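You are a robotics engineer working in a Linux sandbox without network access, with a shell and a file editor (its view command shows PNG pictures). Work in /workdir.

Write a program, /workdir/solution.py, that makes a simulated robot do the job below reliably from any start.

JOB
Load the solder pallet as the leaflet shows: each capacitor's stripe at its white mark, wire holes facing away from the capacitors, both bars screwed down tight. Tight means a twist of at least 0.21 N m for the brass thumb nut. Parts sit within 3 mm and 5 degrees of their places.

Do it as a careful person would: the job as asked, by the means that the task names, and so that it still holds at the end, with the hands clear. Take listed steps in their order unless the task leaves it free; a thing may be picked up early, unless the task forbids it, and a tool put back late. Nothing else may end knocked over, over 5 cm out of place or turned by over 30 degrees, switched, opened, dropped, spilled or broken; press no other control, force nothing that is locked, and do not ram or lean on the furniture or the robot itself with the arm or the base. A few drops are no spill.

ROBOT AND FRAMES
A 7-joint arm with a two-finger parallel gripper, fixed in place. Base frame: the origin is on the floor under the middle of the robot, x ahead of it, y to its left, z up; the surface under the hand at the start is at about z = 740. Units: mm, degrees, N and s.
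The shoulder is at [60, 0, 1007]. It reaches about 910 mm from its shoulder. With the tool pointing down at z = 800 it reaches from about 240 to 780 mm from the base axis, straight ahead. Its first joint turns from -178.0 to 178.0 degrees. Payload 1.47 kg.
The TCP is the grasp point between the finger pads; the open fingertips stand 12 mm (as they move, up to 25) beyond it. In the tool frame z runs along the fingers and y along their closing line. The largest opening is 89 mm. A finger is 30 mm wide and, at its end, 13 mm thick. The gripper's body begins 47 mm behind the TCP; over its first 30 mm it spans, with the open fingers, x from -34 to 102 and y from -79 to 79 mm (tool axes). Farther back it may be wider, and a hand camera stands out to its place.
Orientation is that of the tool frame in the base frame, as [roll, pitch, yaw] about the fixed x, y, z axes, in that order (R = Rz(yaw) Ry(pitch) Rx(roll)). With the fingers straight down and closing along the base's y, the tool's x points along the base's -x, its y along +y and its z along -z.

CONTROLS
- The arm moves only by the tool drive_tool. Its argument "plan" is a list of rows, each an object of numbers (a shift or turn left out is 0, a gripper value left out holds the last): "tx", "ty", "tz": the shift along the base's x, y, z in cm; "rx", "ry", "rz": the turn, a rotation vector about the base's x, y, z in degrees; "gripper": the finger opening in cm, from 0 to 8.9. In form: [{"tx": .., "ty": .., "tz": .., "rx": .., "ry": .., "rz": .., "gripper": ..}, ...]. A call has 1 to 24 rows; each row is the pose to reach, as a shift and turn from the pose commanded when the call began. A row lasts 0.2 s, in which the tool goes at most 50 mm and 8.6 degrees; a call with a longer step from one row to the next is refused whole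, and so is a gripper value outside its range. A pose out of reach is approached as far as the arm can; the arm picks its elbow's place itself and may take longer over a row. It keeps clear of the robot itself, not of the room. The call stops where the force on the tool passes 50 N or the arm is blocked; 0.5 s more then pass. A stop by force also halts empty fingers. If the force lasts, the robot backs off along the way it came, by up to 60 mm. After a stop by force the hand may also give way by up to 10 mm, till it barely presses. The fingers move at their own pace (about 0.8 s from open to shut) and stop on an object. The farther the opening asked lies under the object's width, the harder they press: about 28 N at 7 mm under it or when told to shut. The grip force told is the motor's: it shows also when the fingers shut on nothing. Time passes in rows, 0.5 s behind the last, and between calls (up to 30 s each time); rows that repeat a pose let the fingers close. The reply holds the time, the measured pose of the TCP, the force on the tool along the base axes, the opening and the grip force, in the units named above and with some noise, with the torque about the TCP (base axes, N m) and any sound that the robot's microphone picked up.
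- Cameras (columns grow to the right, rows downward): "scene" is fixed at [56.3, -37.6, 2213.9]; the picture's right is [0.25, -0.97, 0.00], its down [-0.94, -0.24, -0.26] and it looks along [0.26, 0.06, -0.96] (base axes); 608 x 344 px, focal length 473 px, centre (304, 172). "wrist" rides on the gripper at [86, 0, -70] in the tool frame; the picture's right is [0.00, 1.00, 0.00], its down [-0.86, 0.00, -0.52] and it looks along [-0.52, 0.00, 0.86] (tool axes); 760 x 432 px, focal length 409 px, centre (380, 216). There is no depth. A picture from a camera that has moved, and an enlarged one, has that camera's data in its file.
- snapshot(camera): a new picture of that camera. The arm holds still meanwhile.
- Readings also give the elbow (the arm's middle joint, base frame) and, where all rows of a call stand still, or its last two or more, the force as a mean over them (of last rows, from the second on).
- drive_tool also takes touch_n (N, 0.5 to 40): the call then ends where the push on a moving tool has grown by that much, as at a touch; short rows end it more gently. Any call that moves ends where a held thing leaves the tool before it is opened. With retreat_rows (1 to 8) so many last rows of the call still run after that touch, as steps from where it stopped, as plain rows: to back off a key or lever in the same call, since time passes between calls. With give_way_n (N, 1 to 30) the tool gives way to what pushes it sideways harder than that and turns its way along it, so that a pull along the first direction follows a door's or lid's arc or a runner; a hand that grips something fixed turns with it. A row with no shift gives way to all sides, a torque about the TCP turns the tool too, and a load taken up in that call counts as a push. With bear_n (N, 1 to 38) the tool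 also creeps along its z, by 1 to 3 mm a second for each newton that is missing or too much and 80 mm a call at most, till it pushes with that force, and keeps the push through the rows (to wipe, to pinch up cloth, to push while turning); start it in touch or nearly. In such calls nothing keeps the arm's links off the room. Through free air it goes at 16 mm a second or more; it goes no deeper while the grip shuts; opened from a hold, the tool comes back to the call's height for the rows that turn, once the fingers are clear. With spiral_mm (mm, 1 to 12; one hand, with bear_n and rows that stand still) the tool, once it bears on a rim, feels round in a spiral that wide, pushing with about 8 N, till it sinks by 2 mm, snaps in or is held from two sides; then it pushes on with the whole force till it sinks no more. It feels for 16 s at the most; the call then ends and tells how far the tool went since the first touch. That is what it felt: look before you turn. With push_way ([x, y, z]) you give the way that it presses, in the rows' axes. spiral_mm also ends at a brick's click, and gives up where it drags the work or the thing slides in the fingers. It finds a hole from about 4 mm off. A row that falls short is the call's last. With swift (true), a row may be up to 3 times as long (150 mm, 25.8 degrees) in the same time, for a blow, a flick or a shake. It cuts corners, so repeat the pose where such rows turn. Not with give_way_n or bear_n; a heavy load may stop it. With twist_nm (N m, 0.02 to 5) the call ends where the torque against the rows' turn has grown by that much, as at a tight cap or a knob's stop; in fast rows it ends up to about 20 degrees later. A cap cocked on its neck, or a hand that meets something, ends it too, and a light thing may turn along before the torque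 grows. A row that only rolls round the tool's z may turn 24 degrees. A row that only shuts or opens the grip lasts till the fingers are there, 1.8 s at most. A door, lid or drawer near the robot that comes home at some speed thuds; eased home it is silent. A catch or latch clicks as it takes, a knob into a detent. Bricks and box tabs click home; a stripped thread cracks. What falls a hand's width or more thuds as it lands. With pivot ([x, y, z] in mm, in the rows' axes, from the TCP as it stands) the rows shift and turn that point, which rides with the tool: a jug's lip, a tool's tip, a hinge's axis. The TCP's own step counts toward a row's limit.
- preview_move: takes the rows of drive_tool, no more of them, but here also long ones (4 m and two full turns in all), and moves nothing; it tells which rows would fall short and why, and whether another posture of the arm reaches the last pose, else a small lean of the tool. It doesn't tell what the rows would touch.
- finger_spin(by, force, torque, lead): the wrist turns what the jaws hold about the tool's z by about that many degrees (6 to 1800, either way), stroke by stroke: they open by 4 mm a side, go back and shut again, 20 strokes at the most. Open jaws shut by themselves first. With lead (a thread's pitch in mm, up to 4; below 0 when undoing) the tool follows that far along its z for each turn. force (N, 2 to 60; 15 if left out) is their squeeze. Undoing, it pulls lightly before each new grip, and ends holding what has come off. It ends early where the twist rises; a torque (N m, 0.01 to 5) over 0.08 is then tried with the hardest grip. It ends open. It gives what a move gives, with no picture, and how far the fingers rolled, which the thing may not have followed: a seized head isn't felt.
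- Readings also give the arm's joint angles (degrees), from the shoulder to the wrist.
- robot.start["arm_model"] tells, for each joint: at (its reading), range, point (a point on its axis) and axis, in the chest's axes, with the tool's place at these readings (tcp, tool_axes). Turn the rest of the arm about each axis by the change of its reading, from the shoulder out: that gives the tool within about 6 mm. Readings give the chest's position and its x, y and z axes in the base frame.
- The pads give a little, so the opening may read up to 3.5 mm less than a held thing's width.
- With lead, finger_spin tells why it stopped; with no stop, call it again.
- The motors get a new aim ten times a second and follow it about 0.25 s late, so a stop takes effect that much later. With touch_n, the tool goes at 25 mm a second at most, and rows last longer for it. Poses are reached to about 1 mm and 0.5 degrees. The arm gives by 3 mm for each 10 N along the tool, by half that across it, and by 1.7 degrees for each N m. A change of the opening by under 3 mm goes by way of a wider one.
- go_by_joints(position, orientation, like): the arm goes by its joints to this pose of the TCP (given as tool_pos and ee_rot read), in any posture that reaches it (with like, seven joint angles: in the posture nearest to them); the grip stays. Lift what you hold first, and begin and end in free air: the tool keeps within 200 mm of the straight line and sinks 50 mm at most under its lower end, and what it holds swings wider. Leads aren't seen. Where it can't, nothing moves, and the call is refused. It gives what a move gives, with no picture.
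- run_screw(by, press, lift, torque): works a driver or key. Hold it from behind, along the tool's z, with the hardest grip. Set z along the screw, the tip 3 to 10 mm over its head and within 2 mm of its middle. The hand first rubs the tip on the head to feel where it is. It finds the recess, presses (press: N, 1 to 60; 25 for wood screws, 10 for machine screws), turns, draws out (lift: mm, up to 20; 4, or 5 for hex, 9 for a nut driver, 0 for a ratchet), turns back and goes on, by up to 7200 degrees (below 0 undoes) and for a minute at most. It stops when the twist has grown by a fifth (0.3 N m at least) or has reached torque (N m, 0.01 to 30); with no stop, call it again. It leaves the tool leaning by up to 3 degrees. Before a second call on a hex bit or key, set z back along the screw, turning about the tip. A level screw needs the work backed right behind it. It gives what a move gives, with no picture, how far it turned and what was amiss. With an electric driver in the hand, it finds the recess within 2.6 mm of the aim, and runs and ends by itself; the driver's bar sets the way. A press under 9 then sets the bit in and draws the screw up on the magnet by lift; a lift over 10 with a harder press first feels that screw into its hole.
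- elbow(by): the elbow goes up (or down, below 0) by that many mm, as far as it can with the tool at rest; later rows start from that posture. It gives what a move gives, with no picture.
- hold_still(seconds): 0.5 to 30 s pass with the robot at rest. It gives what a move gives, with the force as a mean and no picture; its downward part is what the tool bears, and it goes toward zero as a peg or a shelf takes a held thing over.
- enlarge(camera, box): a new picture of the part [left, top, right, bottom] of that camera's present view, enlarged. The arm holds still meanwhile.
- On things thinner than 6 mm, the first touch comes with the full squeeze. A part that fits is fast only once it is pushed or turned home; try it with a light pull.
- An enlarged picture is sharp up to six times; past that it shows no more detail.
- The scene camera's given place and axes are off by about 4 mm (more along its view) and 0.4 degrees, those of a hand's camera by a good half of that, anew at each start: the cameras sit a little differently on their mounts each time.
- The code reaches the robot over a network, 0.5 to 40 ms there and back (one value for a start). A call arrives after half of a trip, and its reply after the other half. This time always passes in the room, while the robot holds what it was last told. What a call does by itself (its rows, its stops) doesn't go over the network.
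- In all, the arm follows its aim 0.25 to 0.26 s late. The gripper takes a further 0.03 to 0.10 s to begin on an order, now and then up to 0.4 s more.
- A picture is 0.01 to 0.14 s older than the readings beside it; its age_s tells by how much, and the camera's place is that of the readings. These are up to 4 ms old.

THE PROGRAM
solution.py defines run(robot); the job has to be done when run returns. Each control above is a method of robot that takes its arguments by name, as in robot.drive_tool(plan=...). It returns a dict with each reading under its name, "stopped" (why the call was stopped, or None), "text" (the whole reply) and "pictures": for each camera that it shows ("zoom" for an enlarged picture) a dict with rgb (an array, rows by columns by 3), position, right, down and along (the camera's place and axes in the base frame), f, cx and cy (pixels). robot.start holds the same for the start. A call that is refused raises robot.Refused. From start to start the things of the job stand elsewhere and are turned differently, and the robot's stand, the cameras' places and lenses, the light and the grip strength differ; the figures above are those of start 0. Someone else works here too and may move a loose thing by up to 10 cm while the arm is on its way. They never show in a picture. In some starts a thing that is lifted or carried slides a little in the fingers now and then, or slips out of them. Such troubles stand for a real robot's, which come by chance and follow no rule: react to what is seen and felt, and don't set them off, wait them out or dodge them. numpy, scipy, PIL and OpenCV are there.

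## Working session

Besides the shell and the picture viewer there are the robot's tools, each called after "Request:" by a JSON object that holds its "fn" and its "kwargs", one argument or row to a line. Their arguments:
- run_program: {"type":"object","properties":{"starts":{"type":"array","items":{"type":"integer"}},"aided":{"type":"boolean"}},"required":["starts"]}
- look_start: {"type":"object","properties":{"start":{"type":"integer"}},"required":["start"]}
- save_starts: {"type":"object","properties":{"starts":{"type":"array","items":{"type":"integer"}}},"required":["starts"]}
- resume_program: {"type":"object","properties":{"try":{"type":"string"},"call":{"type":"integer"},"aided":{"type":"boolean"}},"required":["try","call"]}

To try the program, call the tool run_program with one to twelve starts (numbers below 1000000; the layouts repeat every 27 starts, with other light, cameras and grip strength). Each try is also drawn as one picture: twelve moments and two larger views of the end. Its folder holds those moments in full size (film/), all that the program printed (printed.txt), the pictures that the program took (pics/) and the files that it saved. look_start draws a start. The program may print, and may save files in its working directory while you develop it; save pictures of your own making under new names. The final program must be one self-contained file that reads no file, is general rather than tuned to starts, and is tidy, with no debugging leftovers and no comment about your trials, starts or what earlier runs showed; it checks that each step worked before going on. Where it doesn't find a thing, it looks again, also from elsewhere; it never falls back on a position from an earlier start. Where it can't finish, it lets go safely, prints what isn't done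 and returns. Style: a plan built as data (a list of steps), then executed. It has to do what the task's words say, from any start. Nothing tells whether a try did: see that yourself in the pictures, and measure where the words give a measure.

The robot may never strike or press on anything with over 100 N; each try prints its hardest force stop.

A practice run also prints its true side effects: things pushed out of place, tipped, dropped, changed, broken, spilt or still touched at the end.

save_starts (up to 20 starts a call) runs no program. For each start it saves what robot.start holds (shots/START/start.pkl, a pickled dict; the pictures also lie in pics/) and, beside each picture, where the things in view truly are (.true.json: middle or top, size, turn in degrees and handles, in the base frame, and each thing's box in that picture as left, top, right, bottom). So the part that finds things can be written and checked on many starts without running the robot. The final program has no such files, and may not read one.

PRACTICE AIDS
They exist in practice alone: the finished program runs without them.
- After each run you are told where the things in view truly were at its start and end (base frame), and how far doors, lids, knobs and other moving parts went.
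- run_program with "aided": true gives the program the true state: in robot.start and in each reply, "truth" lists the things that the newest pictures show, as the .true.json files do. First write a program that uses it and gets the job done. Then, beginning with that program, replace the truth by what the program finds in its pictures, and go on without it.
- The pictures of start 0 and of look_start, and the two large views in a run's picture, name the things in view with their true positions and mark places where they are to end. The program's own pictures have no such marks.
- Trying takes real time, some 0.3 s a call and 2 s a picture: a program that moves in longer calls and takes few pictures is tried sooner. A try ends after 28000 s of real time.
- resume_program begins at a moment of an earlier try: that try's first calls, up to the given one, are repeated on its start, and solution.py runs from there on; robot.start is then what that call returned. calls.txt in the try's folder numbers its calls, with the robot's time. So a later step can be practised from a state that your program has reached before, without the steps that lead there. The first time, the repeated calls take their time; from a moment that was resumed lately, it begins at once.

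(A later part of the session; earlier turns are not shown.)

```bash
cd /workdir && cat src/42_scout.py src/44_hand.py
```

```text
# ---------------------------------------------------------------- finding things

PLAIN_STRIPE = 0.2  # of its contrast
CALIBRATION_MM = (0.5, 0.7, 1.0)  # how far the pictures of the pallet may disagree, at each attempt
FIRST_LOOKS = ((440, 0, 0), (480, 150, 90), (480, -150, -90), (480, -400, -90), (600, 0, 0), (480, 400, 90))
LOOKOUTS = [SHOULDER + carry(turn("z", angle), (radius, 0, 0))
            for radius, angles in ((300, (-75, -25, 25, 75)), (620, (-60, -30, 0, 30, 60))) for angle in angles]


class Scout(Pilot):
    """Finds and measures things with the wrist camera."""

    def find_pallet(self):
        for x, y, heading in FIRST_LOOKS:
            picture = self.view((x, y, TABLE_Z), 480, heading, True)
            picture.grey = np.percentile(picture.rgb.mean(2), 35) * np.array([1.07, 1.02, 0.91])
            for yaws in (range(-99, -80, 3), range(0, 360, 4)):
                _, pose = self.scene.find_fixture(PALLET, [picture], yaws)
                if pose is not None:
                    spots, colours = picture.spots_of(PALLET, pose)
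                    grey = picture.colours_at(picture.project(spots[colours == "grey"]))
                    picture.grey = np.median(grey, 0) if len(grey) else picture.grey
                    log("pallet", brief(pose), score_of(PALLET, pose, [picture]), picture.grey)  # debug
                    if score_of(PALLET, pose, [picture]) > SURE:
                        self.eye.grey = picture.grey
                        self.scene.add_fixture(PALLET, pose)
                        return
        raise Defeat("the pallet is nowhere to be seen")

    def overview(self):
        """Pictures from straight above, along the whole width of the workplace."""
        pallet, side = self.scene.fixtures[PALLET], np.sign(self.arm.tool[1, 3]) or 1
        return [self.view(pallet[:3, 3] + [50, side * y, 0], 420, side * heading, True)
                for y, heading in ((420, 90), (210, 90), (0, 90), (0, -90), (-210, -90), (-420, -90))]

    def calibrate_eye(self, pictures):
        """Measures the camera's mount on the pallet, from these pictures and four close ones; gives their miss."""
        pallet = self.scene.fixtures[PALLET]
        pockets = [carry(pallet, (x, y, PLATE)) for x, y in POCKETS]
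        pockets.sort(key=lambda point: bearing(point - pallet[:3, 3]), reverse=bool(self.arm.tool[1, 3] > pallet[1, 3]))
        pictures = pictures + [self.view(point, 225, bearing(point - pallet[:3, 3])) for point in pockets]
        self.eye.align(pictures)
        pictures = [self.eye.corrected(picture) for picture in pictures]
        showing = [picture for picture in pictures if len(picture.edges_of(PALLET, pallet)[0]) > 250]
        mount, pallet, misses = calibrate(PALLET, pallet, showing)
        log("mount", self.eye.offset, mount[:3, 3], turn_between(np.eye(4), mount), brief(pallet), np.array(misses))  # debug
        if np.median(misses) < CALIBRATION_MM[-1]:
            self.eye.mount = self.eye.mount @ mount
            self.scene.add_fixture(PALLET, pallet)
        return np.median(misses)

    def find_furniture(self, pictures):
        for shape, yaws in product((TRAY, LEAFLET), (range(-102, -77, 6), range(0, 360, 6))):
            if shape not in self.scene.fixtures:
                score, pose = self.scene.find_fixture(shape, pictures, yaws)
                log("fixture", shape is TRAY, score, brief(pose) if pose is not None else "")  # debug
                if score > 0.35:
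                    self.scene.add_fixture(shape, pose)

    def survey(self):
        """Finds the tray, the leaflet and the parts."""
        for tolerance in CALIBRATION_MM:
            pictures = self.overview()
            if self.calibrate_eye(pictures) < tolerance:
                break
            self.find_pallet()
        else:
            raise Defeat("the pictures of the pallet disagree")
        pictures, pallet = [self.eye.corrected(picture) for picture in pictures], self.scene.fixtures[PALLET][:3, 3]
        self.find_furniture(pictures)
        if len(self.scene.fixtures) < 3:
            pictures += [self.view(pallet + [170, y, 0], 480, 0, True) for y in (150, -150)]
            self.find_furniture(pictures)
        self.scene.update(pictures, tries=30)
        log("FOUND", [(kind.name, [round(thing.score, 2) for thing in self.scene.of_kind(kind)]) for kind in KINDS])  # debug
        for kind in KINDS:
            self.seek(kind, kind.count * (kind is not SPARE_RELAYS), pallet + [250, 0, 0])

    def look_around(self, point):
        """Brings the scene up to date round a point, from two sides; gives the pictures."""
        point = at_radius(np.array([*point[:2], TABLE_Z]), np.clip(radius_of(point), 300, 660))
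        pictures = []
        for sign in (-1, 1):
            headings = bearing(outward(point)) + sign * np.array([60, 90, 120, 30])
            tools = [self.eye.pose_to_see(point, 330, heading, True) for heading in headings]
            pictures.append(self.look_from(min(tools, key=strain)))
        for shape in (PALLET, TRAY):
            if shape in self.scene.fixtures:
                self.scene.follow(shape, pictures)
        self.scene.update(pictures)
        return pictures

    def seek(self, kind, count, near):
        """Looks further and further from a point, till so many parts of a kind are accounted for."""
        for point in [near, *sorted(LOOKOUTS, key=lambda point: norm((point - near)[:2]))]:
            if self.makes_sure(count, kind):
                return
            log("  seek", kind.name, count, point)  # debug
            with suppress(Trouble):
                pictures = self.look_around(point)
                for _ in range(2):
                    if not self.makes_sure(count, kind):
                        self.scene.detect(kind, pictures, FAINT)

    def makes_sure(self, count, kind):
        """Examines doubtful parts of a kind till so many are known for sure; tells whether they are."""
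        for thing in sorted(self.scene.of_kind(kind), key=lambda thing: -thing.score):
            if not thing.sure and self.scene.known(kind) < count:
                with suppress(Trouble):
                    self.hover_over(thing)
                    self.examine(thing)
        return self.scene.known(kind) >= count

    def hover_over(self, thing, *tools):
        """Goes to where a part can be seen well: to one of the tool poses, if that is in reach."""
        for tool in (*tools, *self.eye.viewpoints(thing.middle, 190)):
            if in_reach(tool, 5):
                self.travel(tool, 60, keep_clear=True)
                return
        raise Trouble(f"the {thing.kind.name} is out of reach")

    def examine(self, thing):
        """Measures a part under the hand; if it is not as expected, from more sides."""
        kind, shape, scene = thing.kind, thing.kind.shape, self.scene
        pictures = [self.eye.look_closely(carry(thing.pose, shape.vertices), 14)]
        (score, pose), *rivals = scene.confirm(thing, pictures)
        others = scene.bodies(thing.middle, thing)
        free = refine(shape, pose, pictures, (2, 2, 2, 5, 5, 3), reach=1.5, others=others)
        gain = score_of(shape, free, pictures, others) - score
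        log("  examine", kind.name, score, brief(pose), "free", gain, brief(free), "rival", best_of(rivals)[0])  # debug
        askew = gain > 0.05 and (norm(turn_between(pose, free)) > 3 or abs(free[2, 3] - pose[2, 3]) > 2.5)
        ambiguous = best_of(rivals)[0] > 0.92 * score or (lean_of(pose) > 3 and not thing.studied)
        present = (colour_agreement(shape, pose, pictures, others) > 0.15
                   or edge_agreement(shape, pose, pictures, others) > FIRM)
        if present and (score < SURE or askew or ambiguous):
            pictures = self.from_three_sides(thing, pictures)
            score, pose = scene.study(thing, pictures)
        least = AMID_CLUTTER if is_over(PALLET, scene.fixtures[PALLET], carry(pose, shape.middle)) else LIKELY
        if score < (FAINT if edge_agreement(shape, pose, pictures, others) > 0.68 else least):
            scene.things.remove(thing)
            scene.mirages.append((kind, thing.middle))
            raise Trouble(f"the {kind.name} is not where it was seen")
        if kind is CAPACITORS and lean_of(pose) < 3:
            if stripe_in(pictures[0], pose)[0] < PLAIN_STRIPE:
                pictures = self.from_three_sides(thing, pictures)
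            contrast, pose = best_of(stripe_in(picture, pose) for picture in pictures)
            log("  stripe", contrast, brief(pose))  # debug
            if contrast < PLAIN_STRIPE / 2:
                raise Trouble("the capacitor's stripe is not to be seen")
        elif not kind.period and lean_of(pose) >= 3:
            pose = pose @ turn("z", bearing(pose[2, :2]) - 90)
        thing.pose, thing.score = pose, score

    def from_three_sides(self, thing, pictures):
        """Adds close pictures of a part from other sides to these."""
        for tool in self.eye.viewpoints(thing.middle, 190):
            sight = unit((tool @ self.eye.on_tool)[:3, 3] - thing.middle)
            if len(pictures) < 3 and all(sight @ unit(picture.eye - thing.middle) < 0.8 for picture in pictures):
                self.travel(tool, 89, keep_clear=True)
                pictures = pictures + [self.eye.look_closely(carry(thing.pose, thing.kind.shape.vertices), 28)]
        return pictures


# ---------------------------------------------------------------- taking and leaving

HOVER = 60.0  # this far behind a grasp, the part lies in the middle of the picture
GLARE = 0.7  # a held part is known for what it is, so its colours count for little


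def way_out(tool):
    """The steepest way up between the pads."""
    return unit(UP - tool[:3, 1] * tool[2, 1])


def fit_in_hand(shape, pose, picture):
    """The best fit of a held part that may have slid down, or else turned, between the pads: (score, pose)."""
    closing, out = picture.tool[:3, 1], way_out(picture.tool)
    axes, pivot = np.stack([np.cross(closing, out), closing, out], 1), carry(picture.tool, (0, 0, 15))

    def fitted(start, spread, reach):
        found = refine(shape, start, [picture], spread, axes, reach)
        return score_of(shape, found, [picture], glare=GLARE) - 0.004 * norm(turn_between(pose, found)), found

    best = best_of(fitted(shift(*-depth * out) @ pose, (0.4, 0.2, 3, 0, 1, 0), 1.5) for depth in np.arange(0, 13, 2))
    if best[0] < 0.7:
        slips = [*product((-5, 0, 5), (0, 4, 8), (-20, -8, 0, 8, 20)), *product((0,), range(12, 31, 3), (0,))]
        starts = [shift(*axes @ (aside, 0, -depth)) @ turned_about(pose, pivot, angle * closing)
                  for aside, depth, angle in slips]
        score, found = best_of(fitted(start, (3, 0.2, 3, 0, 8, 0), 3) for start in starts)
        best = best_of([best, (score - 0.03, found)])
    return best


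class Hand(Scout):
    """Takes parts, keeps track of them between the fingers and sets them down."""

    def best_move(self, thing, seats):
        """The best move for a part that the arm can follow."""
        refused = []
        for move in moves_for(self.scene, thing, seats, self.arm.tool):
            tools = [thing.pose @ move.grasp.entry, move.goal @ move.grasp.tool]
            if any(norm(turn_between(tool, other)) < 6 and norm(tool - other) < 15
                   for tool, other in product(tools, refused + thing.tried)):
                continue
            log("  move", move.cost, move.grasp.width, brief(tools[0]), "->", brief(tools[1]))  # debug
            beyond = [tool for tool in tools if not is_plain(tool) and not self.arm.reaches(shift(z=40) @ tool, tool)]
            refused += beyond
            if not beyond:
                return move
            if len(refused) > 30:
                break
        thing.tried = []
        raise Trouble(f"there is no way to take the {thing.kind.name}")

    def approach(self, thing, seats):
        """Measures a part from behind the grasp that it seems to call for."""
        tools = []
        with suppress(Trouble):
            tools.append(thing.pose @ self.best_move(thing, seats).grasp.entry @ shift(z=-HOVER))
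        self.hover_over(thing, *tools)
        self.examine(thing)

    def take(self, thing, grasp):
        """Shuts the fingers on a part, and sees how it stands between them."""
        arm, shape, tool = self.arm, thing.kind.shape, thing.pose @ grasp.entry
        out = way_out(tool)
        fingertips = (carry(tool, hand_points(grasp.width, 0)) @ out).min()
        above = (carry(thing.pose, shape.vertices) @ out).max() - fingertips + 4
        self.travel(shift(*out * above) @ tool, grasp.width + SPARE_OPENING)
        arm.settle(shift(*out * above) @ tool, 0.7)
        arm.feel(-out * above, 6, 4)
        thing.tried.append(tool)
        if (arm.tool[:3, 3] - tool[:3, 3]) @ out > 2.5:
            raise Trouble(f"something is in the fingers' way at the {thing.kind.name}")
        arm.set_gap(grasp.width - 8)
        if abs(arm.gap - grasp.width) > 3:
            arm.set_gap(grasp.width + SPARE_OPENING)
            raise Trouble(f"the fingers did not shut on the {thing.kind.name}")
        pose = inverse(arm.tool) @ tool @ inverse(grasp.tool)
        pose[1, 3] -= carry(pose @ grasp.tool, (0, 0, 15))[1]
        if lean_of(arm.tool @ pose) < 3:
            picture = self.eye.look_closely(carry(thing.pose, shape.vertices), 6)
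            others = self.scene.bodies(thing.middle, thing)
            spread = (1, 1, 0, 0, 0, 1.5 if thing.kind.period else 0)
            seen = refine(shape, arm.tool @ pose, [picture], spread, reach=1.5, others=others)
            log("  in hand", score_of(shape, seen, [picture], others), (inverse(picture.tool) @ seen - pose)[:3, 3], turn_between(arm.tool @ pose, seen))  # debug
            pose = inverse(picture.tool) @ seen
        return Hold(thing, pose, grasp.width)

    def pick_up(self, thing, grasp):
        self.hold = self.take(thing, grasp)
        self.arm.move(shift(z=8) @ self.arm.tool, rest=1, step=8)

    def holds(self):
        return self.hold is not None and abs(self.arm.gap - self.hold.width) < 4

    def check_hold(self, goal):
        """Sees whether the part has moved between the pads, and whether it can still be brought to its goal."""
        thing, pose, width = self.hold
        if not self.holds():
            raise Trouble(f"the {thing.kind.name} has slipped out")
        shape = thing.kind.shape
        picture = self.eye.look_closely(carry(self.arm.tool @ pose, shape.vertices), 12)
        thing.pose = picture.tool @ pose
        before = score_of(shape, thing.pose, [picture], glare=GLARE)
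        score, seen = fit_in_hand(shape, thing.pose, picture)
        pixels = picture.project(carry(seen, shape.vertices)) - picture.project(carry(thing.pose, shape.vertices))
        moved = abs(pixels).max() / picture.scale(thing.middle)
        log("  hold", before, score, moved, (inverse(picture.tool) @ seen - pose)[:3, 3], turn_between(thing.pose, seen) @ picture.tool[:3, :3], "was", pose[:3].ravel())  # debug
        if moved > 0.6 and score > before + 0.08:
            log("  SLID")  # debug
            thing.pose, self.hold = seen, Hold(thing, inverse(picture.tool) @ seen, width)
            if np.isinf(Room(self.scene.heights(without=thing)).costs([goal @ inverse(self.hold.pose)], [width])[0]):
                raise Trouble(f"the {thing.kind.name} has turned too far in the fingers")

    def let_go(self):
        """Opens the fingers and draws back to where the part can be seen."""
        thing, pose, width = self.hold
        thing.pose, thing.studied, thing.tried, self.hold = self.arm.tool @ pose, False, [], None
        self.arm.set_gap(width + SPARE_OPENING)
        self.arm.move(shift(*way_out(self.arm.tool) * HOVER) @ self.arm.tool, step=20)

    def set_down(self, goal, slack=10):
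        """Lowers the held part onto the table till it touches, at most slack mm early."""
        arm, thing = self.arm, self.hold.thing
        self.travel(shift(z=45) @ goal @ inverse(self.hold.pose))
        self.check_hold(goal)
        tool = goal @ inverse(self.hold.pose)
        arm.move(shift(z=45) @ tool, rest=1)
        if not arm.feel(-33 * UP, 4, 4):
            arm.feel(-20 * UP, 4)
        if arm.tool[2, 3] > tool[2, 3] + slack:
            raise Trouble(f"the spot for the {thing.kind.name} is not free")
        self.let_go()
        rest, yaw = (goal, 0) if lean_of(goal) > 60 else (UPRIGHT, bearing(goal[:3, 0]))
        thing.pose = resting(thing.kind.shape, rest, yaw, thing.middle * [1, 1, 0] + TABLE_Z * UP)
        thing.laid = abs(goal[2, 2]) < 0.5

    def resting_places(self):
        """Poses on the table for the held part: as upright as can be, else just as it hangs in the hand."""
        thing, pose, width = self.hold
        kind, room = thing.kind, Room(self.scene.heights(without=thing))
        grasps = [Grasp(inverse(pose), None, width, 0)]
        for rests in ([UPRIGHT], tipping_into(kind, [UPRIGHT]), kind.rests[1:]):
            yield from (move.goal for move in moves_to_table(self.scene, room, kind, rests, grasps))
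        for spot, _ in free_spots(self.scene, room, kind):
            tool = tool_pose(spot, bearing(outward(spot)))
            yield shift(z=TABLE_Z - carry(tool, self.outline(None))[:, 2].min()) @ tool @ pose

    def put_aside(self):
        """Leaves the held part on a free spot."""
        tried = []
        while self.holds():
            untried = (goal for goal in self.resting_places() if all(norm(goal - other) > 40 for other in tried))
            goal = next(untried, None)
            if goal is None:
                raise Trouble(f"there is no free spot for the {self.hold.thing.kind.name}")
            tried.append(goal)
            with suppress(Trouble):
                self.set_down(goal, 10 if len(tried) == 1 else 45)

    def recover(self, point):
        """After a mishap near a point: frees the hand, finds what it has lost and looks at how things stand."""
        self.put_aside()
        if self.hold:
            thing, self.hold, here = self.hold.thing, None, self.arm.tool[:3, 3]
            self.scene.things.remove(thing)
            back = (thing.middle - here) * [1, 1, 0]
            self.seek(thing.kind, self.scene.known(thing.kind) + 1, here + min(norm(back), 90) * unit(back))
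        else:
            self.look_around(point)

    def withdraw(self):
        self.put_aside()
        self.hold = None
        self.travel(tool_pose((600, 0, TABLE_Z + 300), 0), 89)
```

```bash
cd /workdir && cat src/46_work.py src/50_plan.py; cat lv.py ll.py lib.py
```

```text
# ---------------------------------------------------------------- putting parts in their places

NUT_WIDTH, THREAD_START, PITCH = 27.4, 6.6, 1.0
TIGHTENING_NM, PROOF_NM = 0.3, 0.25
PLAY_MM, PLAY_DEGREES = 2.2, 3.2  # how far off a part may be seen to sit
MOST_MOVES = 30  # for one place


class Place:
    """Where a part belongs: at an offset on the board in another place, or on the pallet; rim is its depth."""

    def __init__(self, name, kind, carrier, offset, rim):
        self.name, self.kind, self.carrier, self.offset, self.rim = name, kind, carrier, offset, rim
        self.thing = None


class Work(Hand):
    """The steps of the job."""

    def carrier_of(self, place):
        """The shape and pose of what the place is on."""
        return (BOARDS.shape, place.carrier.thing.pose) if place.carrier else (PALLET, self.scene.fixtures[PALLET])

    def seats_of(self, place):
        """The poses in which a part is right in its place."""
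        seat = self.carrier_of(place)[1] @ shift(*place.offset)
        period = 30 if place.kind is NUTS else place.kind.period or 360
        return [seat @ turn("z", angle) for angle in range(0, 360, period)]

    def nearest_seat(self, place, pose):
        return min(self.seats_of(place), key=lambda seat: norm(turn_between(seat, pose)))

    def sight_carrier(self, place):
        """Measures the board or pallet anew from here, so that the camera's errors cancel."""
        def fitted():
            shape, pose = self.carrier_of(place)
            bodies = self.scene.bodies(self.arm.tool[:3, 3], place.carrier and place.carrier.thing)
            return fit_nearby(shape, pose, picture, [body for body in bodies if body[0] is not PALLET])

        picture = self.eye.look()
        edges, seen = fitted()
        log("  carrier", edges, (seen - self.carrier_of(place)[1])[:2, 3], turn_between(self.carrier_of(place)[1], seen)[2])  # debug
        if edges < CLEAR or norm(seen - self.carrier_of(place)[1]) > 3:
            self.scene.follow(PALLET, [picture])
            edges, seen = best_of([(edges, seen), fitted()])
            log("  CARRIER", edges, (seen - self.carrier_of(place)[1])[:2, 3], turn_between(self.carrier_of(place)[1], seen)[2])  # debug
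        if place.carrier:
            board = place.carrier.thing
            board.pose = seen if edges >= FIRM else board.pose
            board.seated = edges >= FIRM and self.misfit(board, place.carrier) < 2.5
            if not board.seated:
                raise Trouble(f"the board is not in {place.carrier.name}")
        elif edges >= FIRM:
            self.scene.shift_fixture(PALLET, seen)

    def press_home(self, place, seat, with_spiral):
        """Lowers the held part from above its seat, feeling for the bottom; gives how high it stays."""
        arm, over_rim = self.arm, shift(z=place.rim + 1.5) @ seat @ inverse(self.hold.pose)

        def height():
            return (arm.tool @ self.hold.pose)[2, 3] - seat[2, 3]

        arm.move(shift(z=10) @ over_rim, rest=1)
        if not arm.feel(over_rim[:3, 3] - arm.tool[:3, 3], 6, 4):
            arm.settle(over_rim)
            arm.feel(-(height() + 4) * UP, 5, 1.0)
        for force in (8, 12):
            if 0.7 < height() < place.rim - 0.8:
                arm.feel(-(height() + 5) * UP, force, 1.0)
        if with_spiral and abs(height() - place.rim) < 2:
            arm.drive([arm.tool] * 3, bear_n=9, spiral_mm=3)
        return height()

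    def insert(self, place, seat):
        """Brings the held part into its place, and lets go of it there."""
        thing = self.hold.thing
        self.travel(shift(z=place.rim + 14) @ seat @ inverse(self.hold.pose))
        for attempt in range(6):
            self.check_hold(seat)
            self.sight_carrier(place)
            seat = self.nearest_seat(place, seat)
            if lean_of(seat @ inverse(self.hold.pose)) < 168:
                raise Trouble(f"the {thing.kind.name} has turned in the fingers")
            height = self.press_home(place, seat, with_spiral=attempt >= 2)
            log("  insert", attempt, "height", height, (self.arm.tool @ self.hold.pose - seat)[:2, 3], turn_between(seat, self.arm.tool @ self.hold.pose))  # debug
            if height < (2.8 if place.kind is NUTS else 1.5) and self.holds():  # the thread holds a nut that has sunk
                self.let_go()
                thing.pose = seat
                return
            self.arm.move(shift(z=place.rim + 12 - height) @ self.arm.tool)
        raise Trouble(f"the {thing.kind.name} does not go into its place")

    def misfit(self, thing, place):
        """How far a part is from its place, as a share of what may pass."""
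        seat = self.nearest_seat(place, thing.pose)
        miss, twist = thing.pose[:3, 3] - seat[:3, 3], turn_between(seat, thing.pose) * [1, 1, place.kind is not NUTS]
        log("  sits", place.name, miss, twist)  # debug
        return max(norm(miss) / PLAY_MM, norm(twist) / PLAY_DEGREES)

    def sits_in(self, thing, place):
        """Whether the part under the hand is in its place; if it seems a little off, the place is measured anew."""
        misfit = self.misfit(thing, place)
        if 1 < misfit < 5:
            self.sight_carrier(place)
            misfit = self.misfit(thing, place)
        return misfit <= 1

    def choose(self, kind):
        """The loose part of a kind to try next: first any that lies on the pallet, then the nearest plain one."""
        pallet = self.scene.fixtures[PALLET]
        self.seek(kind, sum(thing.seated for thing in self.scene.of_kind(kind)) + 1, pallet[:3, 3])
        loose = [thing for thing in self.scene.of_kind(kind) if not thing.seated]
        return min(loose, default=None, key=lambda thing: (
            3 * thing.failures - thing.sure * (2 + 10 * is_over(PALLET, pallet, thing.middle))
            + (lean_of(thing.pose) > 3) + norm(thing.middle - pallet[:3, 3]) / 2000))

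    def advance(self, thing, place):
        """Makes one move towards having a part in its place; tells whether it is seen to be there."""
        self.approach(thing, self.seats_of(place))
        if self.sits_in(thing, place):
            return True
        seats = self.seats_of(place)
        move = self.best_move(thing, seats)
        self.pick_up(thing, move.grasp)
        if not any(move.goal is seat for seat in seats):
            self.set_down(move.goal)
            return False
        self.insert(place, move.goal)
        self.examine(thing)
        return self.sits_in(thing, place)

    def fill(self, place):
        """Sees to it that a part is right in its place, whatever comes between."""
        thing, upset = place.thing if place.thing in self.scene.things else None, None
        if thing:
            thing.seated = False
        for _ in range(MOST_MOVES):
            try:
                if upset is not None:
                    self.recover(upset)
                    thing = upset = None
                if place.carrier and not place.carrier.thing.seated:
                    self.fill(place.carrier)
                thing = thing or self.choose(place.kind)
                if thing is None:
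                    break
                if self.advance(thing, place):
                    thing.seated, place.thing = True, thing
                    return
            except Trouble:
                log("TROUBLE", __import__("sys").exc_info()[1])  # debug
                upset = thing.middle if thing else self.arm.tool[:3, 3]
                if thing:
                    thing.failures += 1
        raise Defeat(f"no {place.kind.name} could be put on {place.name}")

    def inspect(self, places):
        for place in places:
            self.fill(place)

    def spin_nut(self, angle, force):
        """Turns the nut between the fingers by so much, or till it turns hard; tells whether it came tight."""
        while angle > 20:
            reply = self.arm.call("finger_spin", by=min(angle, 1080), force=force, torque=TIGHTENING_NM, lead=PITCH)
            if reply["stopped"]:
                return "torque asked for" in reply["stopped"]
            angle -= max(reply.get("fingers rolled", 0), 180)
        return False

    def withstands_stroke(self, tool):
        """Turns the nut slowly from a tool pose, with the hardest grip; tells whether it withstood the proof twist."""
        arm = self.arm
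        arm.move(tool)
        arm.set_gap(0)
        stopped = arm.drive([arm.tool @ turn("z", angle) for angle in range(2, 49, 2)], twist_nm=PROOF_NM)
        arm.set_gap(NUT_WIDTH + SPARE_OPENING)
        return "torque" in (stopped or "")

    def turn_nut(self, thing, height):
        """Turns a nut down its stud by a height, or till it is tight; tells whether it came tight."""
        position = thing.pose[:3, 3] + (7 + fingertip(NUT_WIDTH)) * UP
        tool = tool_pose(position, bearing(outward(position)))
        self.take(thing, Grasp(inverse(thing.pose) @ tool, inverse(thing.pose) @ tool, NUT_WIDTH, 0))
        tight = self.spin_nut(360 * height / PITCH, 15)
        if not tight:  # weak fingers slip on a nut that is down before they feel the rise
            tight = sum(self.withstands_stroke(shift(z=-height) @ tool) for _ in range(4)) >= 2
            self.spin_nut(120, 60)
        self.arm.move(shift(z=HOVER) @ self.arm.tool, step=20)
        return tight

    def height_on_stud(self, place):
        """How far the nut under the hand stands above its bar."""
        thing, shape = place.thing, NUTS.shape
        picture = self.eye.look_closely(carry(thing.pose, shape.vertices), 14)
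        others, lowest = self.scene.bodies(thing.middle, thing), shift(z=-THREAD_START) @ self.seats_of(place)[0]
        poses = [refine(shape, shift(z=z) @ lowest, [picture], (0.3, 0.3, 3, 0, 0, 0), reach=1.5, others=others)
                 for z in range(0, 8, 2)]
        edges, pose = best_of((edge_agreement(shape, pose, [picture], others), pose) for pose in poses)
        log("  nut", edges, (pose - lowest)[:3, 3])  # debug
        if edges < FIRM:
            raise Trouble("the thumb nut is not to be seen on its stud")
        thing.pose = pose
        return pose[2, 3] - lowest[2, 3]

    def tighten(self, place):
        """Turns a thumb nut down till it is tight, and sees that it stands on its bar."""
        height = THREAD_START
        for _ in range(6):
            try:
                tight = self.turn_nut(place.thing, max(height, 0.8))
                self.sight_carrier(place)
                height = self.height_on_stud(place)
                if tight and height < 2:
                    return
            except Trouble:
                log("TROUBLE", __import__("sys").exc_info()[1])  # debug
                self.look_around(place.thing.middle)
        raise Defeat("the thumb nut does not come tight on its bar")


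# ---------------------------------------------------------------- the plan

Step = namedtuple("Step", "words action arguments")


def make_plan():
    """The steps in the leaflet's order."""
    names = ("far left", "far right", "near left", "near right")
    boards = [Place(f"the {name} pocket", BOARDS, None, (x, y, PLATE), 3.7) for name, (x, y) in zip(names, POCKETS)]
    fittings = (([BLUE_RELAYS, BLUE_RELAYS, BLACK_RELAYS, BLACK_RELAYS], RELAY_SEAT, 6.9),
                ([CAPACITORS] * 4, CAPACITOR_SEAT, 6.6),
                ([TERMINALS] * 4, TERMINAL_SEAT, 6.0))
    parts = [Place(f"the {name} board", kind, board, (*seat, BOARD), rim)
             for kinds, seat, rim in fittings for name, kind, board in zip(names, kinds, boards)]
    rows, nut_level = list(zip(("left", "right"), POST_ROWS)), POST + BAR + THREAD_START
    bars = [Place(f"the {side} posts", BARS, None, (x, 0, POST), STUD - POST) for side, x in rows]
    nuts = [Place(f"the {side} stud", NUTS, None, (x, 0, nut_level), STUD - nut_level) for side, x in rows]

    def filling(place):
        return Step(f"put a {place.kind.name} on {place.name}", Work.fill, (place,))

    def tightening(place):
        return Step(f"screw down the nut on {place.name}", Work.tighten, (place,))

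    return [Step("find the pallet", Work.find_pallet, ()),
            Step("find the parts", Work.survey, ()),
            *map(filling, boards + parts),
            Step("check the parts on the boards", Work.inspect, (parts,)),
            *map(filling, bars),
            *(step(nut) for nut in nuts for step in (filling, tightening)),
            Step("check the parts beside the bars", Work.inspect, (parts[4:],)),
            Step("take the hand away", Work.withdraw, ())]


def carry_out(step, work):
    """Does a step; after a passing trouble it is begun anew, twice at most."""
    for _ in range(2):
        with suppress(Trouble):
            return step.action(work, *step.arguments)
        log("STEP ANEW")  # debug
    return step.action(work, *step.arguments)


def run(robot):
    work, steps = Work(robot), make_plan()
    try:
        while steps:
            log("STEP", steps[0].words, "cpu", _time.process_time())  # debug
            carry_out(steps[0], work)
            steps.pop(0)
    except Exception as reason:
        import traceback; log("FAILED", traceback.format_exc())  # debug
        print(f"Stopped: {reason}.")
        print("Not done: " + "; ".join(step.words for step in steps) + ".")
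        try:
            work.withdraw()
        except Trouble as trouble:
            print(f"The hand is not clear: {trouble}.")
# helpers to load the pictures of a run by call number
from lib import *
import re
def pics_of(d):
    fs=sorted(glob.glob(f'{d}/pics/*.png'),key=lambda f:int(f.split('/')[-1].split('_')[0]))[2:]
    ns=[int(l.split()[0][1:]) for l in open(d+'/log.txt') if l.startswith('   #') and (' snapshot ' in l or ' enlarge ' in l)]
    return dict(zip(ns,fs))
def show(d,ns,cols=3,w=640,out='view/a.png'):
    P=pics_of(d); mont([cv2.resize(cv2.imread(P[n]),(w,w*432//760),interpolation=cv2.INTER_AREA) for n in ns],cols,out,ns)
if __name__=='__main__':
    d=f'runs/{sys.argv[1]}_start{sys.argv[2]}'; ns=[int(a) for a in sys.argv[3:]]
    if not ns: print(list(pics_of(d)))
    else: show(d,ns,3 if len(ns)!=4 else 2,560 if len(ns)>2 else 760)
# ll.py RUN START from to : compact log lines
import sys,re
L=open(f'runs/{sys.argv[1]}_start{sys.argv[2]}/log.txt').read().splitlines()
for l in L[int(sys.argv[3])-1:int(sys.argv[4])]:
    if l.startswith('   #'):
        if ' enlarge ' in l or ' snapshot ' in l: l='   '+l.split()[0]+' '+l.split()[2][:4]
        else:
            l=re.sub(r'^   (#\d+) \S+ ','   \\1 ',l).replace('drive_tool','d').replace("'touch_n': ",'t').replace('the force on the tool changed by as much as was asked','touch')
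            l=re.sub(r'; the commanded pose.*?(\[|$)',' \\1',l); l=re.sub(r'\s+',' ',l); l='   '+l.replace('stopped in row','row').strip()
            if len(sys.argv)<6: l=re.sub(r' F \[.*?\]','',l)
    print(l[:230])
import numpy as np,cv2,json,glob,sys,time
__name__,_n='__offline__',__name__
for f in sorted(glob.glob('src/*.py')): exec(compile(open(f).read(),f,'exec'))
__name__=_n
from mont import mont
MOUNT=np.eye(4); MOUNT[:3,:3]=np.array([[0,1,0],[-.855,0,-.518],[-.518,0,.855]]).T; MOUNT[:3,3]=[85.5,0,-70]
def load(f,X=np.eye(4),gap=88.5,grey=None):
    d=json.load(open(f[:-4]+'.json')); d['rgb']=cv2.imread(f)[:,:,::-1]
    p=Picture(d,np.eye(4),gap); p.camera=p.told@X; p.name=f
    p.tool=p.told@inverse(MOUNT)
    if grey is not None: p.grey=grey
    return p
def draw(p,items,k=1,crop=None,r=14):
    im=cv2.imread(p.name) if hasattr(p,'name') else p.rgb[:,:,::-1].astype(np.uint8)
    im=cv2.resize(im,None,fx=k,fy=k,interpolation=cv2.INTER_CUBIC); al=[np.zeros((0,2))]
    for sh,T in items:
        P,_=p.edges_of(sh,T); uv=(p.project(P)+.5)*k-.5; al.append(uv)
        for u,v in uv: cv2.circle(im,(int(u*16),int(v*16)),r,(255,0,255),-1,cv2.LINE_AA,4)
    if crop and len(np.vstack(al)):
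        al=np.vstack(al); a=np.maximum(al.min(0)-crop,0).astype(int); b=(al.max(0)+crop).astype(int); im=im[a[1]:b[1],a[0]:b[0]]
    return im
def truth(s): return json.load(open(f'shots/{s%27}/pics/000_scene.true.json'))['things']
STARTS=(0,1,3,6,7,15,17,22,24,37,40,48)
def files(s,kind='wrist',run='009'): return sorted(glob.glob(f'runs/{run}_start{s}/pics/*{kind}.png'))
def agreement(*a): return edge_agreement(*a),colour_agreement(*a)
```

```bash
cd /workdir && export OMP_NUM_THREADS=1 OPENBLAS_NUM_THREADS=1; grep -n "examine bar\|in hand\|  hold\|insert\|TROUBLE\|STEP put a bar\|sits the .* posts" runs/040_start251/log.txt | awk -F: '$1>0' | sed -n '/STEP put a bar/,$p' | cut -c1-200 | head -90; python lv.py 040 251 558 563 566
```

```text
709:STEP put a bar on the left posts cpu 78.27
714:  examine bar 0.60 (669.0 -358.1 740.0 | 176.0 lean 0.0) free -0.00 (668.9 -358.2 739.8 | 176.0 lean 0.3) rival 0.00
715:  sits the left posts [ 142.18 -434.72  -43.  ] [-0.    0.   86.06]
723:  in hand 0.85 [-0.05  0.18 -0.13] [-0.    0.   -0.06]
728:  hold 0.82 0.84 0.98 [-0.02 -0.08 -0.18] [-0.    0.24 -0.  ] was [-0.   -1.    0.01 -0.27 -1.    0.   -0.    0.22  0.   -0.01 -1.   27.67]
739:  insert 0 height 24.63 [ 0.28 -0.29] [-0.16  0.   -0.12]
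742:  hold 0.82 0.85 0.92 [ 0.01 -0.06 -0.11] [-0.    0.22 -0.  ] was [-0.   -1.    0.01 -0.27 -1.    0.   -0.    0.22  0.   -0.01 -1.   27.67]
753:  insert 1 height 24.43 [-0.15 -0.9 ] [0.24 0.   0.36]
756:  hold 0.85 0.85 0.32 [ 0.01 -0.03 -0.01] [-0.    0.09  0.  ] was [-0.   -1.    0.01 -0.27 -1.    0.   -0.    0.22  0.   -0.01 -1.   27.67]
768:  insert 2 height 24.33 [ 2.47 -2.8 ] [-0.16 -0.29 -1.01]
771:  hold 0.82 0.82 0.73 [ 0.04 -0.02  0.19] [-0.   0.3  0. ] was [-0.   -1.    0.01 -0.27 -1.    0.   -0.    0.22  0.   -0.01 -1.   27.67]
783:  insert 3 height 24.43 [ 0.11 -2.46] [ 0.24 -0.4  -1.37]
786:  hold 0.83 0.84 0.49 [ 0.01 -0.02  0.1 ] [-0.    0.21  0.  ] was [-0.   -1.    0.01 -0.27 -1.    0.   -0.    0.22  0.   -0.01 -1.   27.67]
796:  insert 4 height 24.53 [-2.01  0.4 ] [-0.05  0.1  -1.14]
799:  hold 0.83 0.83 0.36 [-0.03 -0.03  0.09] [-0.    0.18  0.  ] was [-0.   -1.    0.01 -0.27 -1.    0.   -0.    0.22  0.   -0.01 -1.   27.67]
806:  insert 5 height 24.43 [ 0.11 -2.92] [-0.15  0.2  -1.03]
808:TROUBLE the bar does not go into its place
811:  hold 0.81 0.81 0.72 [0.02 0.02 0.55] [-0.    0.06  0.  ] was [-0.   -1.    0.01 -0.27 -1.    0.   -0.    0.22  0.   -0.01 -1.   27.67]
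830:  examine bar 0.95 (754.6 -385.4 740.0 | 4.3 lean 0.0) free 0.01 (754.7 -385.6 739.9 | 4.3 lean 0.5) rival 0.00
831:  sits the left posts [ 227.6  -462.06  -43.  ] [  0.    -0.   -85.66]
842:  in hand 0.94 [0.19 0.17 0.45] [ 0.   -0.    0.08]
847:  hold 0.94 0.94 0.40 [-0.05  0.02  0.13] [-0.   -0.01  0.  ] was [ -0.01  -0.64   0.77 -12.74  -1.     0.01  -0.     0.18  -0.    -0.77  -0.64  30.77]
857:  examine bar 0.95 (671.1 -289.8 740.0 | 149.8 lean 0.0) free 0.00 (671.0 -290.1 739.7 | 149.8 lean 0.1) rival 0.00
858:  sits the left posts [ 144.18 -366.49  -43.  ] [ 0.   -0.   59.85]
865:  in hand 0.95 [0.08 0.14 0.08] [ 0.   -0.   -0.04]
869:  hold 0.93 0.94 0.86 [ 0.04 -0.03 -0.13] [-0.    0.14 -0.  ] was [ 0.   -1.   -0.    0.43 -1.   -0.   -0.    0.16  0.    0.   -1.   26.87]
877:  insert 0 height 0.43 [ 0.36 -0.04] [ 0.18 -0.   -0.13]
881:  examine bar 0.88 (527.0 76.1 783.0 | 89.9 lean 0.0) free 0.05 (528.2 75.9 784.4 | 89.9 lean 1.4) rival 0.00
882:  sits the left posts [-0.01 -0.25  0.  ] [-0.    0.   -0.01]
883:STEP put a bar on the right posts cpu 83.09
887:  examine bar 0.58 (541.5 -370.8 740.0 | -0.3 lean 0.0) free 0.03 (541.5 -370.6 739.5 | -0.3 lean 0.1) rival 0.00
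888:  sits the right posts [  14.57 -309.42  -43.  ] [-0.    0.   89.73]
895:  in hand 0.83 [-0.39  0.21 -0.2 ] [-0.    0.    0.05]
899:  hold 0.84 0.85 0.30 [ 0.01 -0.04  0.1 ] [-0.    0.13  0.  ] was [ 0.   -1.    0.   -0.08 -1.   -0.    0.    0.17 -0.   -0.   -1.   27.5 ]
910:  insert 0 height 24.51 [ 0.23 -0.47] [-0.24 -0.15  0.26]
913:  hold 0.84 0.86 0.24 [ 0.   -0.05  0.11] [-0.   0.1  0. ] was [ 0.   -1.    0.   -0.08 -1.   -0.    0.    0.17 -0.   -0.   -1.   27.5 ]
924:  insert 1 height 24.40 [-0.2   0.12] [ 0.16  0.05 -0.01]
927:  hold 0.83 0.84 0.26 [ 0.02 -0.08  0.01] [-0.    0.07  0.  ] was [ 0.   -1.    0.   -0.08 -1.   -0.    0.    0.17 -0.   -0.   -1.   27.5 ]
935:  insert 2 height 24.20 [-0.88 -3.97] [ 0.16 -0.25 -1.12]
938:  hold 0.83 0.85 0.28 [ 0.02 -0.06  0.17] [-0.    0.08  0.  ] was [ 0.   -1.    0.   -0.08 -1.   -0.    0.    0.17 -0.   -0.   -1.   27.5 ]
946:  insert 3 height 24.50 [ 0.77 -3.01] [ 0.26 -0.05 -0.94]
949:  hold 0.83 0.86 0.17 [ 0.   -0.07  0.04] [-0.    0.04  0.  ] was [ 0.   -1.    0.   -0.08 -1.   -0.    0.    0.17 -0.   -0.   -1.   27.5 ]
958:  insert 4 height 24.20 [-0.25 -3.42] [ 0.36 -0.05 -1.2 ]
961:  hold 0.84 0.85 0.18 [-0.01 -0.07 -0.06] [-0.   -0.04  0.  ] was [ 0.   -1.    0.   -0.08 -1.   -0.    0.    0.17 -0.   -0.   -1.   27.5 ]
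973:  insert 5 height 24.40 [ 1.03 -2.27] [ 0.15 -0.55 -1.31]
975:TROUBLE the bar does not go into its place
978:  hold 0.85 0.87 1.01 [ 0.02 -0.03  0.57] [-0.   -0.03 -0.  ] was [ 0.   -1.    0.   -0.08 -1.   -0.    0.    0.17 -0.   -0.   -1.   27.5 ]
993:  examine bar 0.80 (542.1 -377.4 740.0 | -0.2 lean 0.0) free 0.00 (542.1 -377.5 739.7 | -0.2 lean 0.1) rival 0.00
994:  sits the right posts [  15.12 -315.96  -43.  ] [-0.   -0.   89.92]
1002:  in hand 0.84 [-0.09  0.12  0.01] [-0.    0.   -0.21]
1006:  hold 0.84 0.85 0.24 [-0.03 -0.03 -0.17] [-0.    0.02 -0.  ] was [-0.    1.   -0.    0.09  1.    0.   -0.    0.15 -0.   -0.   -1.   27.21]
1017:  insert 0 height 24.38 [-0.85  1.26] [ 0.18  0.24 -0.19]
1020:  hold 0.84 0.85 0.33 [-0.03 -0.03 -0.29] [-0.   -0.03 -0.  ] was [-0.    1.   -0.    0.09  1.    0.   -0.    0.15 -0.   -0.   -1.   27.21]
1031:  insert 1 height 24.19 [ 0.46 -0.31] [-0.12 -0.26 -0.17]
1034:  hold 0.83 0.85 1.08 [ 0.01 -0.05 -0.17] [-0.    0.23 -0.  ] was [-0.    1.   -0.    0.09  1.    0.   -0.    0.15 -0.   -0.   -1.   27.21]
1044:  insert 2 height 24.39 [-1.35 -3.56] [-0.22 -0.06 -1.08]
1047:  hold 0.84 0.84 0.52 [-0.04 -0.   -0.41] [ 0.   -0.02  0.  ] was [-0.    1.   -0.    0.09  1.    0.   -0.    0.15 -0.   -0.   -1.   27.21]
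1057:  insert 3 height 24.38 [ 1.04 -3.9 ] [ 0.08  0.04 -1.38]
1060:  hold 0.83 0.84 0.58 [-0.01  0.   -0.33] [0. 0. 0.] was [-0.    1.   -0.    0.09  1.    0.   -0.    0.15 -0.   -0.   -1.   27.21]
1069:  insert 4 height 24.29 [ 0.87 -4.13] [-0.13 -0.46 -1.  ]
1072:  hold 0.84 0.84 0.70 [ 0.02  0.   -0.16] [0.  0.1 0. ] was [-0.    1.   -0.    0.09  1.    0.   -0.    0.15 -0.   -0.   -1.   27.21]
1084:  insert 5 height 24.29 [-1.58 -1.96] [-0.22 -0.16 -1.19]
1086:TROUBLE the bar does not go into its place
1089:  hold 0.86 0.86 0.25 [-0.02  0.02  0.09] [ 0.   -0.01  0.  ] was [-0.    1.   -0.    0.09  1.    0.   -0.    0.15 -0.   -0.   -1.   27.21]
1107:  examine bar 0.82 (535.0 -361.5 740.0 | -150.3 lean 0.0) free 0.01 (534.8 -361.1 739.5 | -150.3 lean 0.1) rival 0.00
1108:  sits the right posts [   7.98 -300.25  -43.  ] [ -0.    0.  -60.3]
1115:  in hand 0.84 [-0.14  0.17  0.07] [-0.   -0.    0.08]
1119:  hold 0.83 0.84 0.59 [ 0.02 -0.03 -0.21] [-0.    0.04  0.  ] was [-0.    1.    0.01  0.66  1.    0.    0.    0.15  0.    0.01 -1.   27.87]
1130:  insert 0 height 24.33 [-0.09 -0.27] [-0.06 -0.09  0.1 ]
1133:  hold 0.83 0.84 1.51 [ 0.06 -0.06 -0.32] [-0.    0.22 -0.  ] was [-0.    1.    0.01  0.66  1.    0.    0.    0.15  0.    0.01 -1.   27.87]
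1144:  insert 1 height 24.43 [-0.54 -0.44] [-0.06 -0.09  0.1 ]
1147:  hold 0.82 0.85 1.21 [ 0.06 -0.06 -0.17] [-0.    0.21 -0.  ] was [-0.    1.    0.01  0.66  1.    0.    0.    0.15  0.    0.01 -1.   27.87]
1155:  insert 2 height 24.23 [ 1.38 -3.01] [ 0.04  0.01 -1.29]
1158:  hold 0.84 0.86 0.70 [ 0.05 -0.03 -0.13] [-0.    0.09  0.  ] was [-0.    1.    0.01  0.66  1.    0.    0.    0.15  0.    0.01 -1.   27.87]
1166:  insert 3 height 23.94 [ 1.33 -3.47] [ 0.14 -0.4  -0.89]
1169:  hold 0.84 0.85 0.78 [ 0.02 -0.03 -0.25] [-0.    0.08  0.  ] was [-0.    1.    0.01  0.66  1.    0.    0.    0.15  0.    0.01 -1.   27.87]
1181:  insert 4 height 24.24 [ 0.23 -3.19] [ 0.04 -0.39 -1.2 ]
1184:  hold 0.85 0.85 0.87 [ 0.08 -0.02 -0.1 ] [-0.    0.12  0.  ] was [-0.    1.    0.01  0.66  1.    0.    0.    0.15  0.    0.01 -1.   27.87]
1196:  insert 5 height 23.84 [-0.06 -3.26] [ 0.14 -0.5  -0.9 ]
1198:TROUBLE the bar does not go into its place
1201:  hold 0.87 0.86 0.19 [-0.   -0.01 -0.03] [-0.   -0.07 -0.  ] was [-0.    1.    0.01  0.66  1.    0.    0.    0.15  0.    0.01 -1.   27.87]
1216:  examine bar 0.85 (538.2 -363.9 740.0 | -150.2 lean 0.0) free 0.00 (538.3 -363.7 739.9 | -150.2 lean 1.4) rival 0.00
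1217:  sits the right posts [  11.16 -302.69  -43.  ] [ -0.     0.   -60.14]
1225:  in hand 0.86 [-0.11  0.13 -0.05] [-0.   -0.   -0.32]
1229:  hold 0.85 0.86 1.11 [ 0.04 -0.03 -0.14] [-0.    0.22 -0.  ] was [-0.    1.    0.    0.19  1.    0.   -0.    0.15 -0.    0.   -1.   26.95]
1240:  insert 0 height 24.15 [1.33 0.55] [ 0.02 -0.25 -0.06]
1243:  hold 0.85 0.86 0.96 [ 0.03 -0.03 -0.15] [-0.    0.17  0.  ] was [-0.    1.    0.    0.19  1.    0.   -0.    0.15 -0.    0.   -1.   26.95]
1254:  insert 1 height 24.25 [0.67 0.04] [ 0.02 -0.05 -0.07]
1257:  hold 0.86 0.87 0.77 [ 0.02 -0.01 -0.22] [-0.    0.08  0.  ] was [-0.    1.    0.    0.19  1.    0.   -0.    0.15 -0.    0.   -1.   26.95]
1269:  insert 2 height 24.05 [-1.59 -0.92] [ 0.02 -0.05 -1.07]
```

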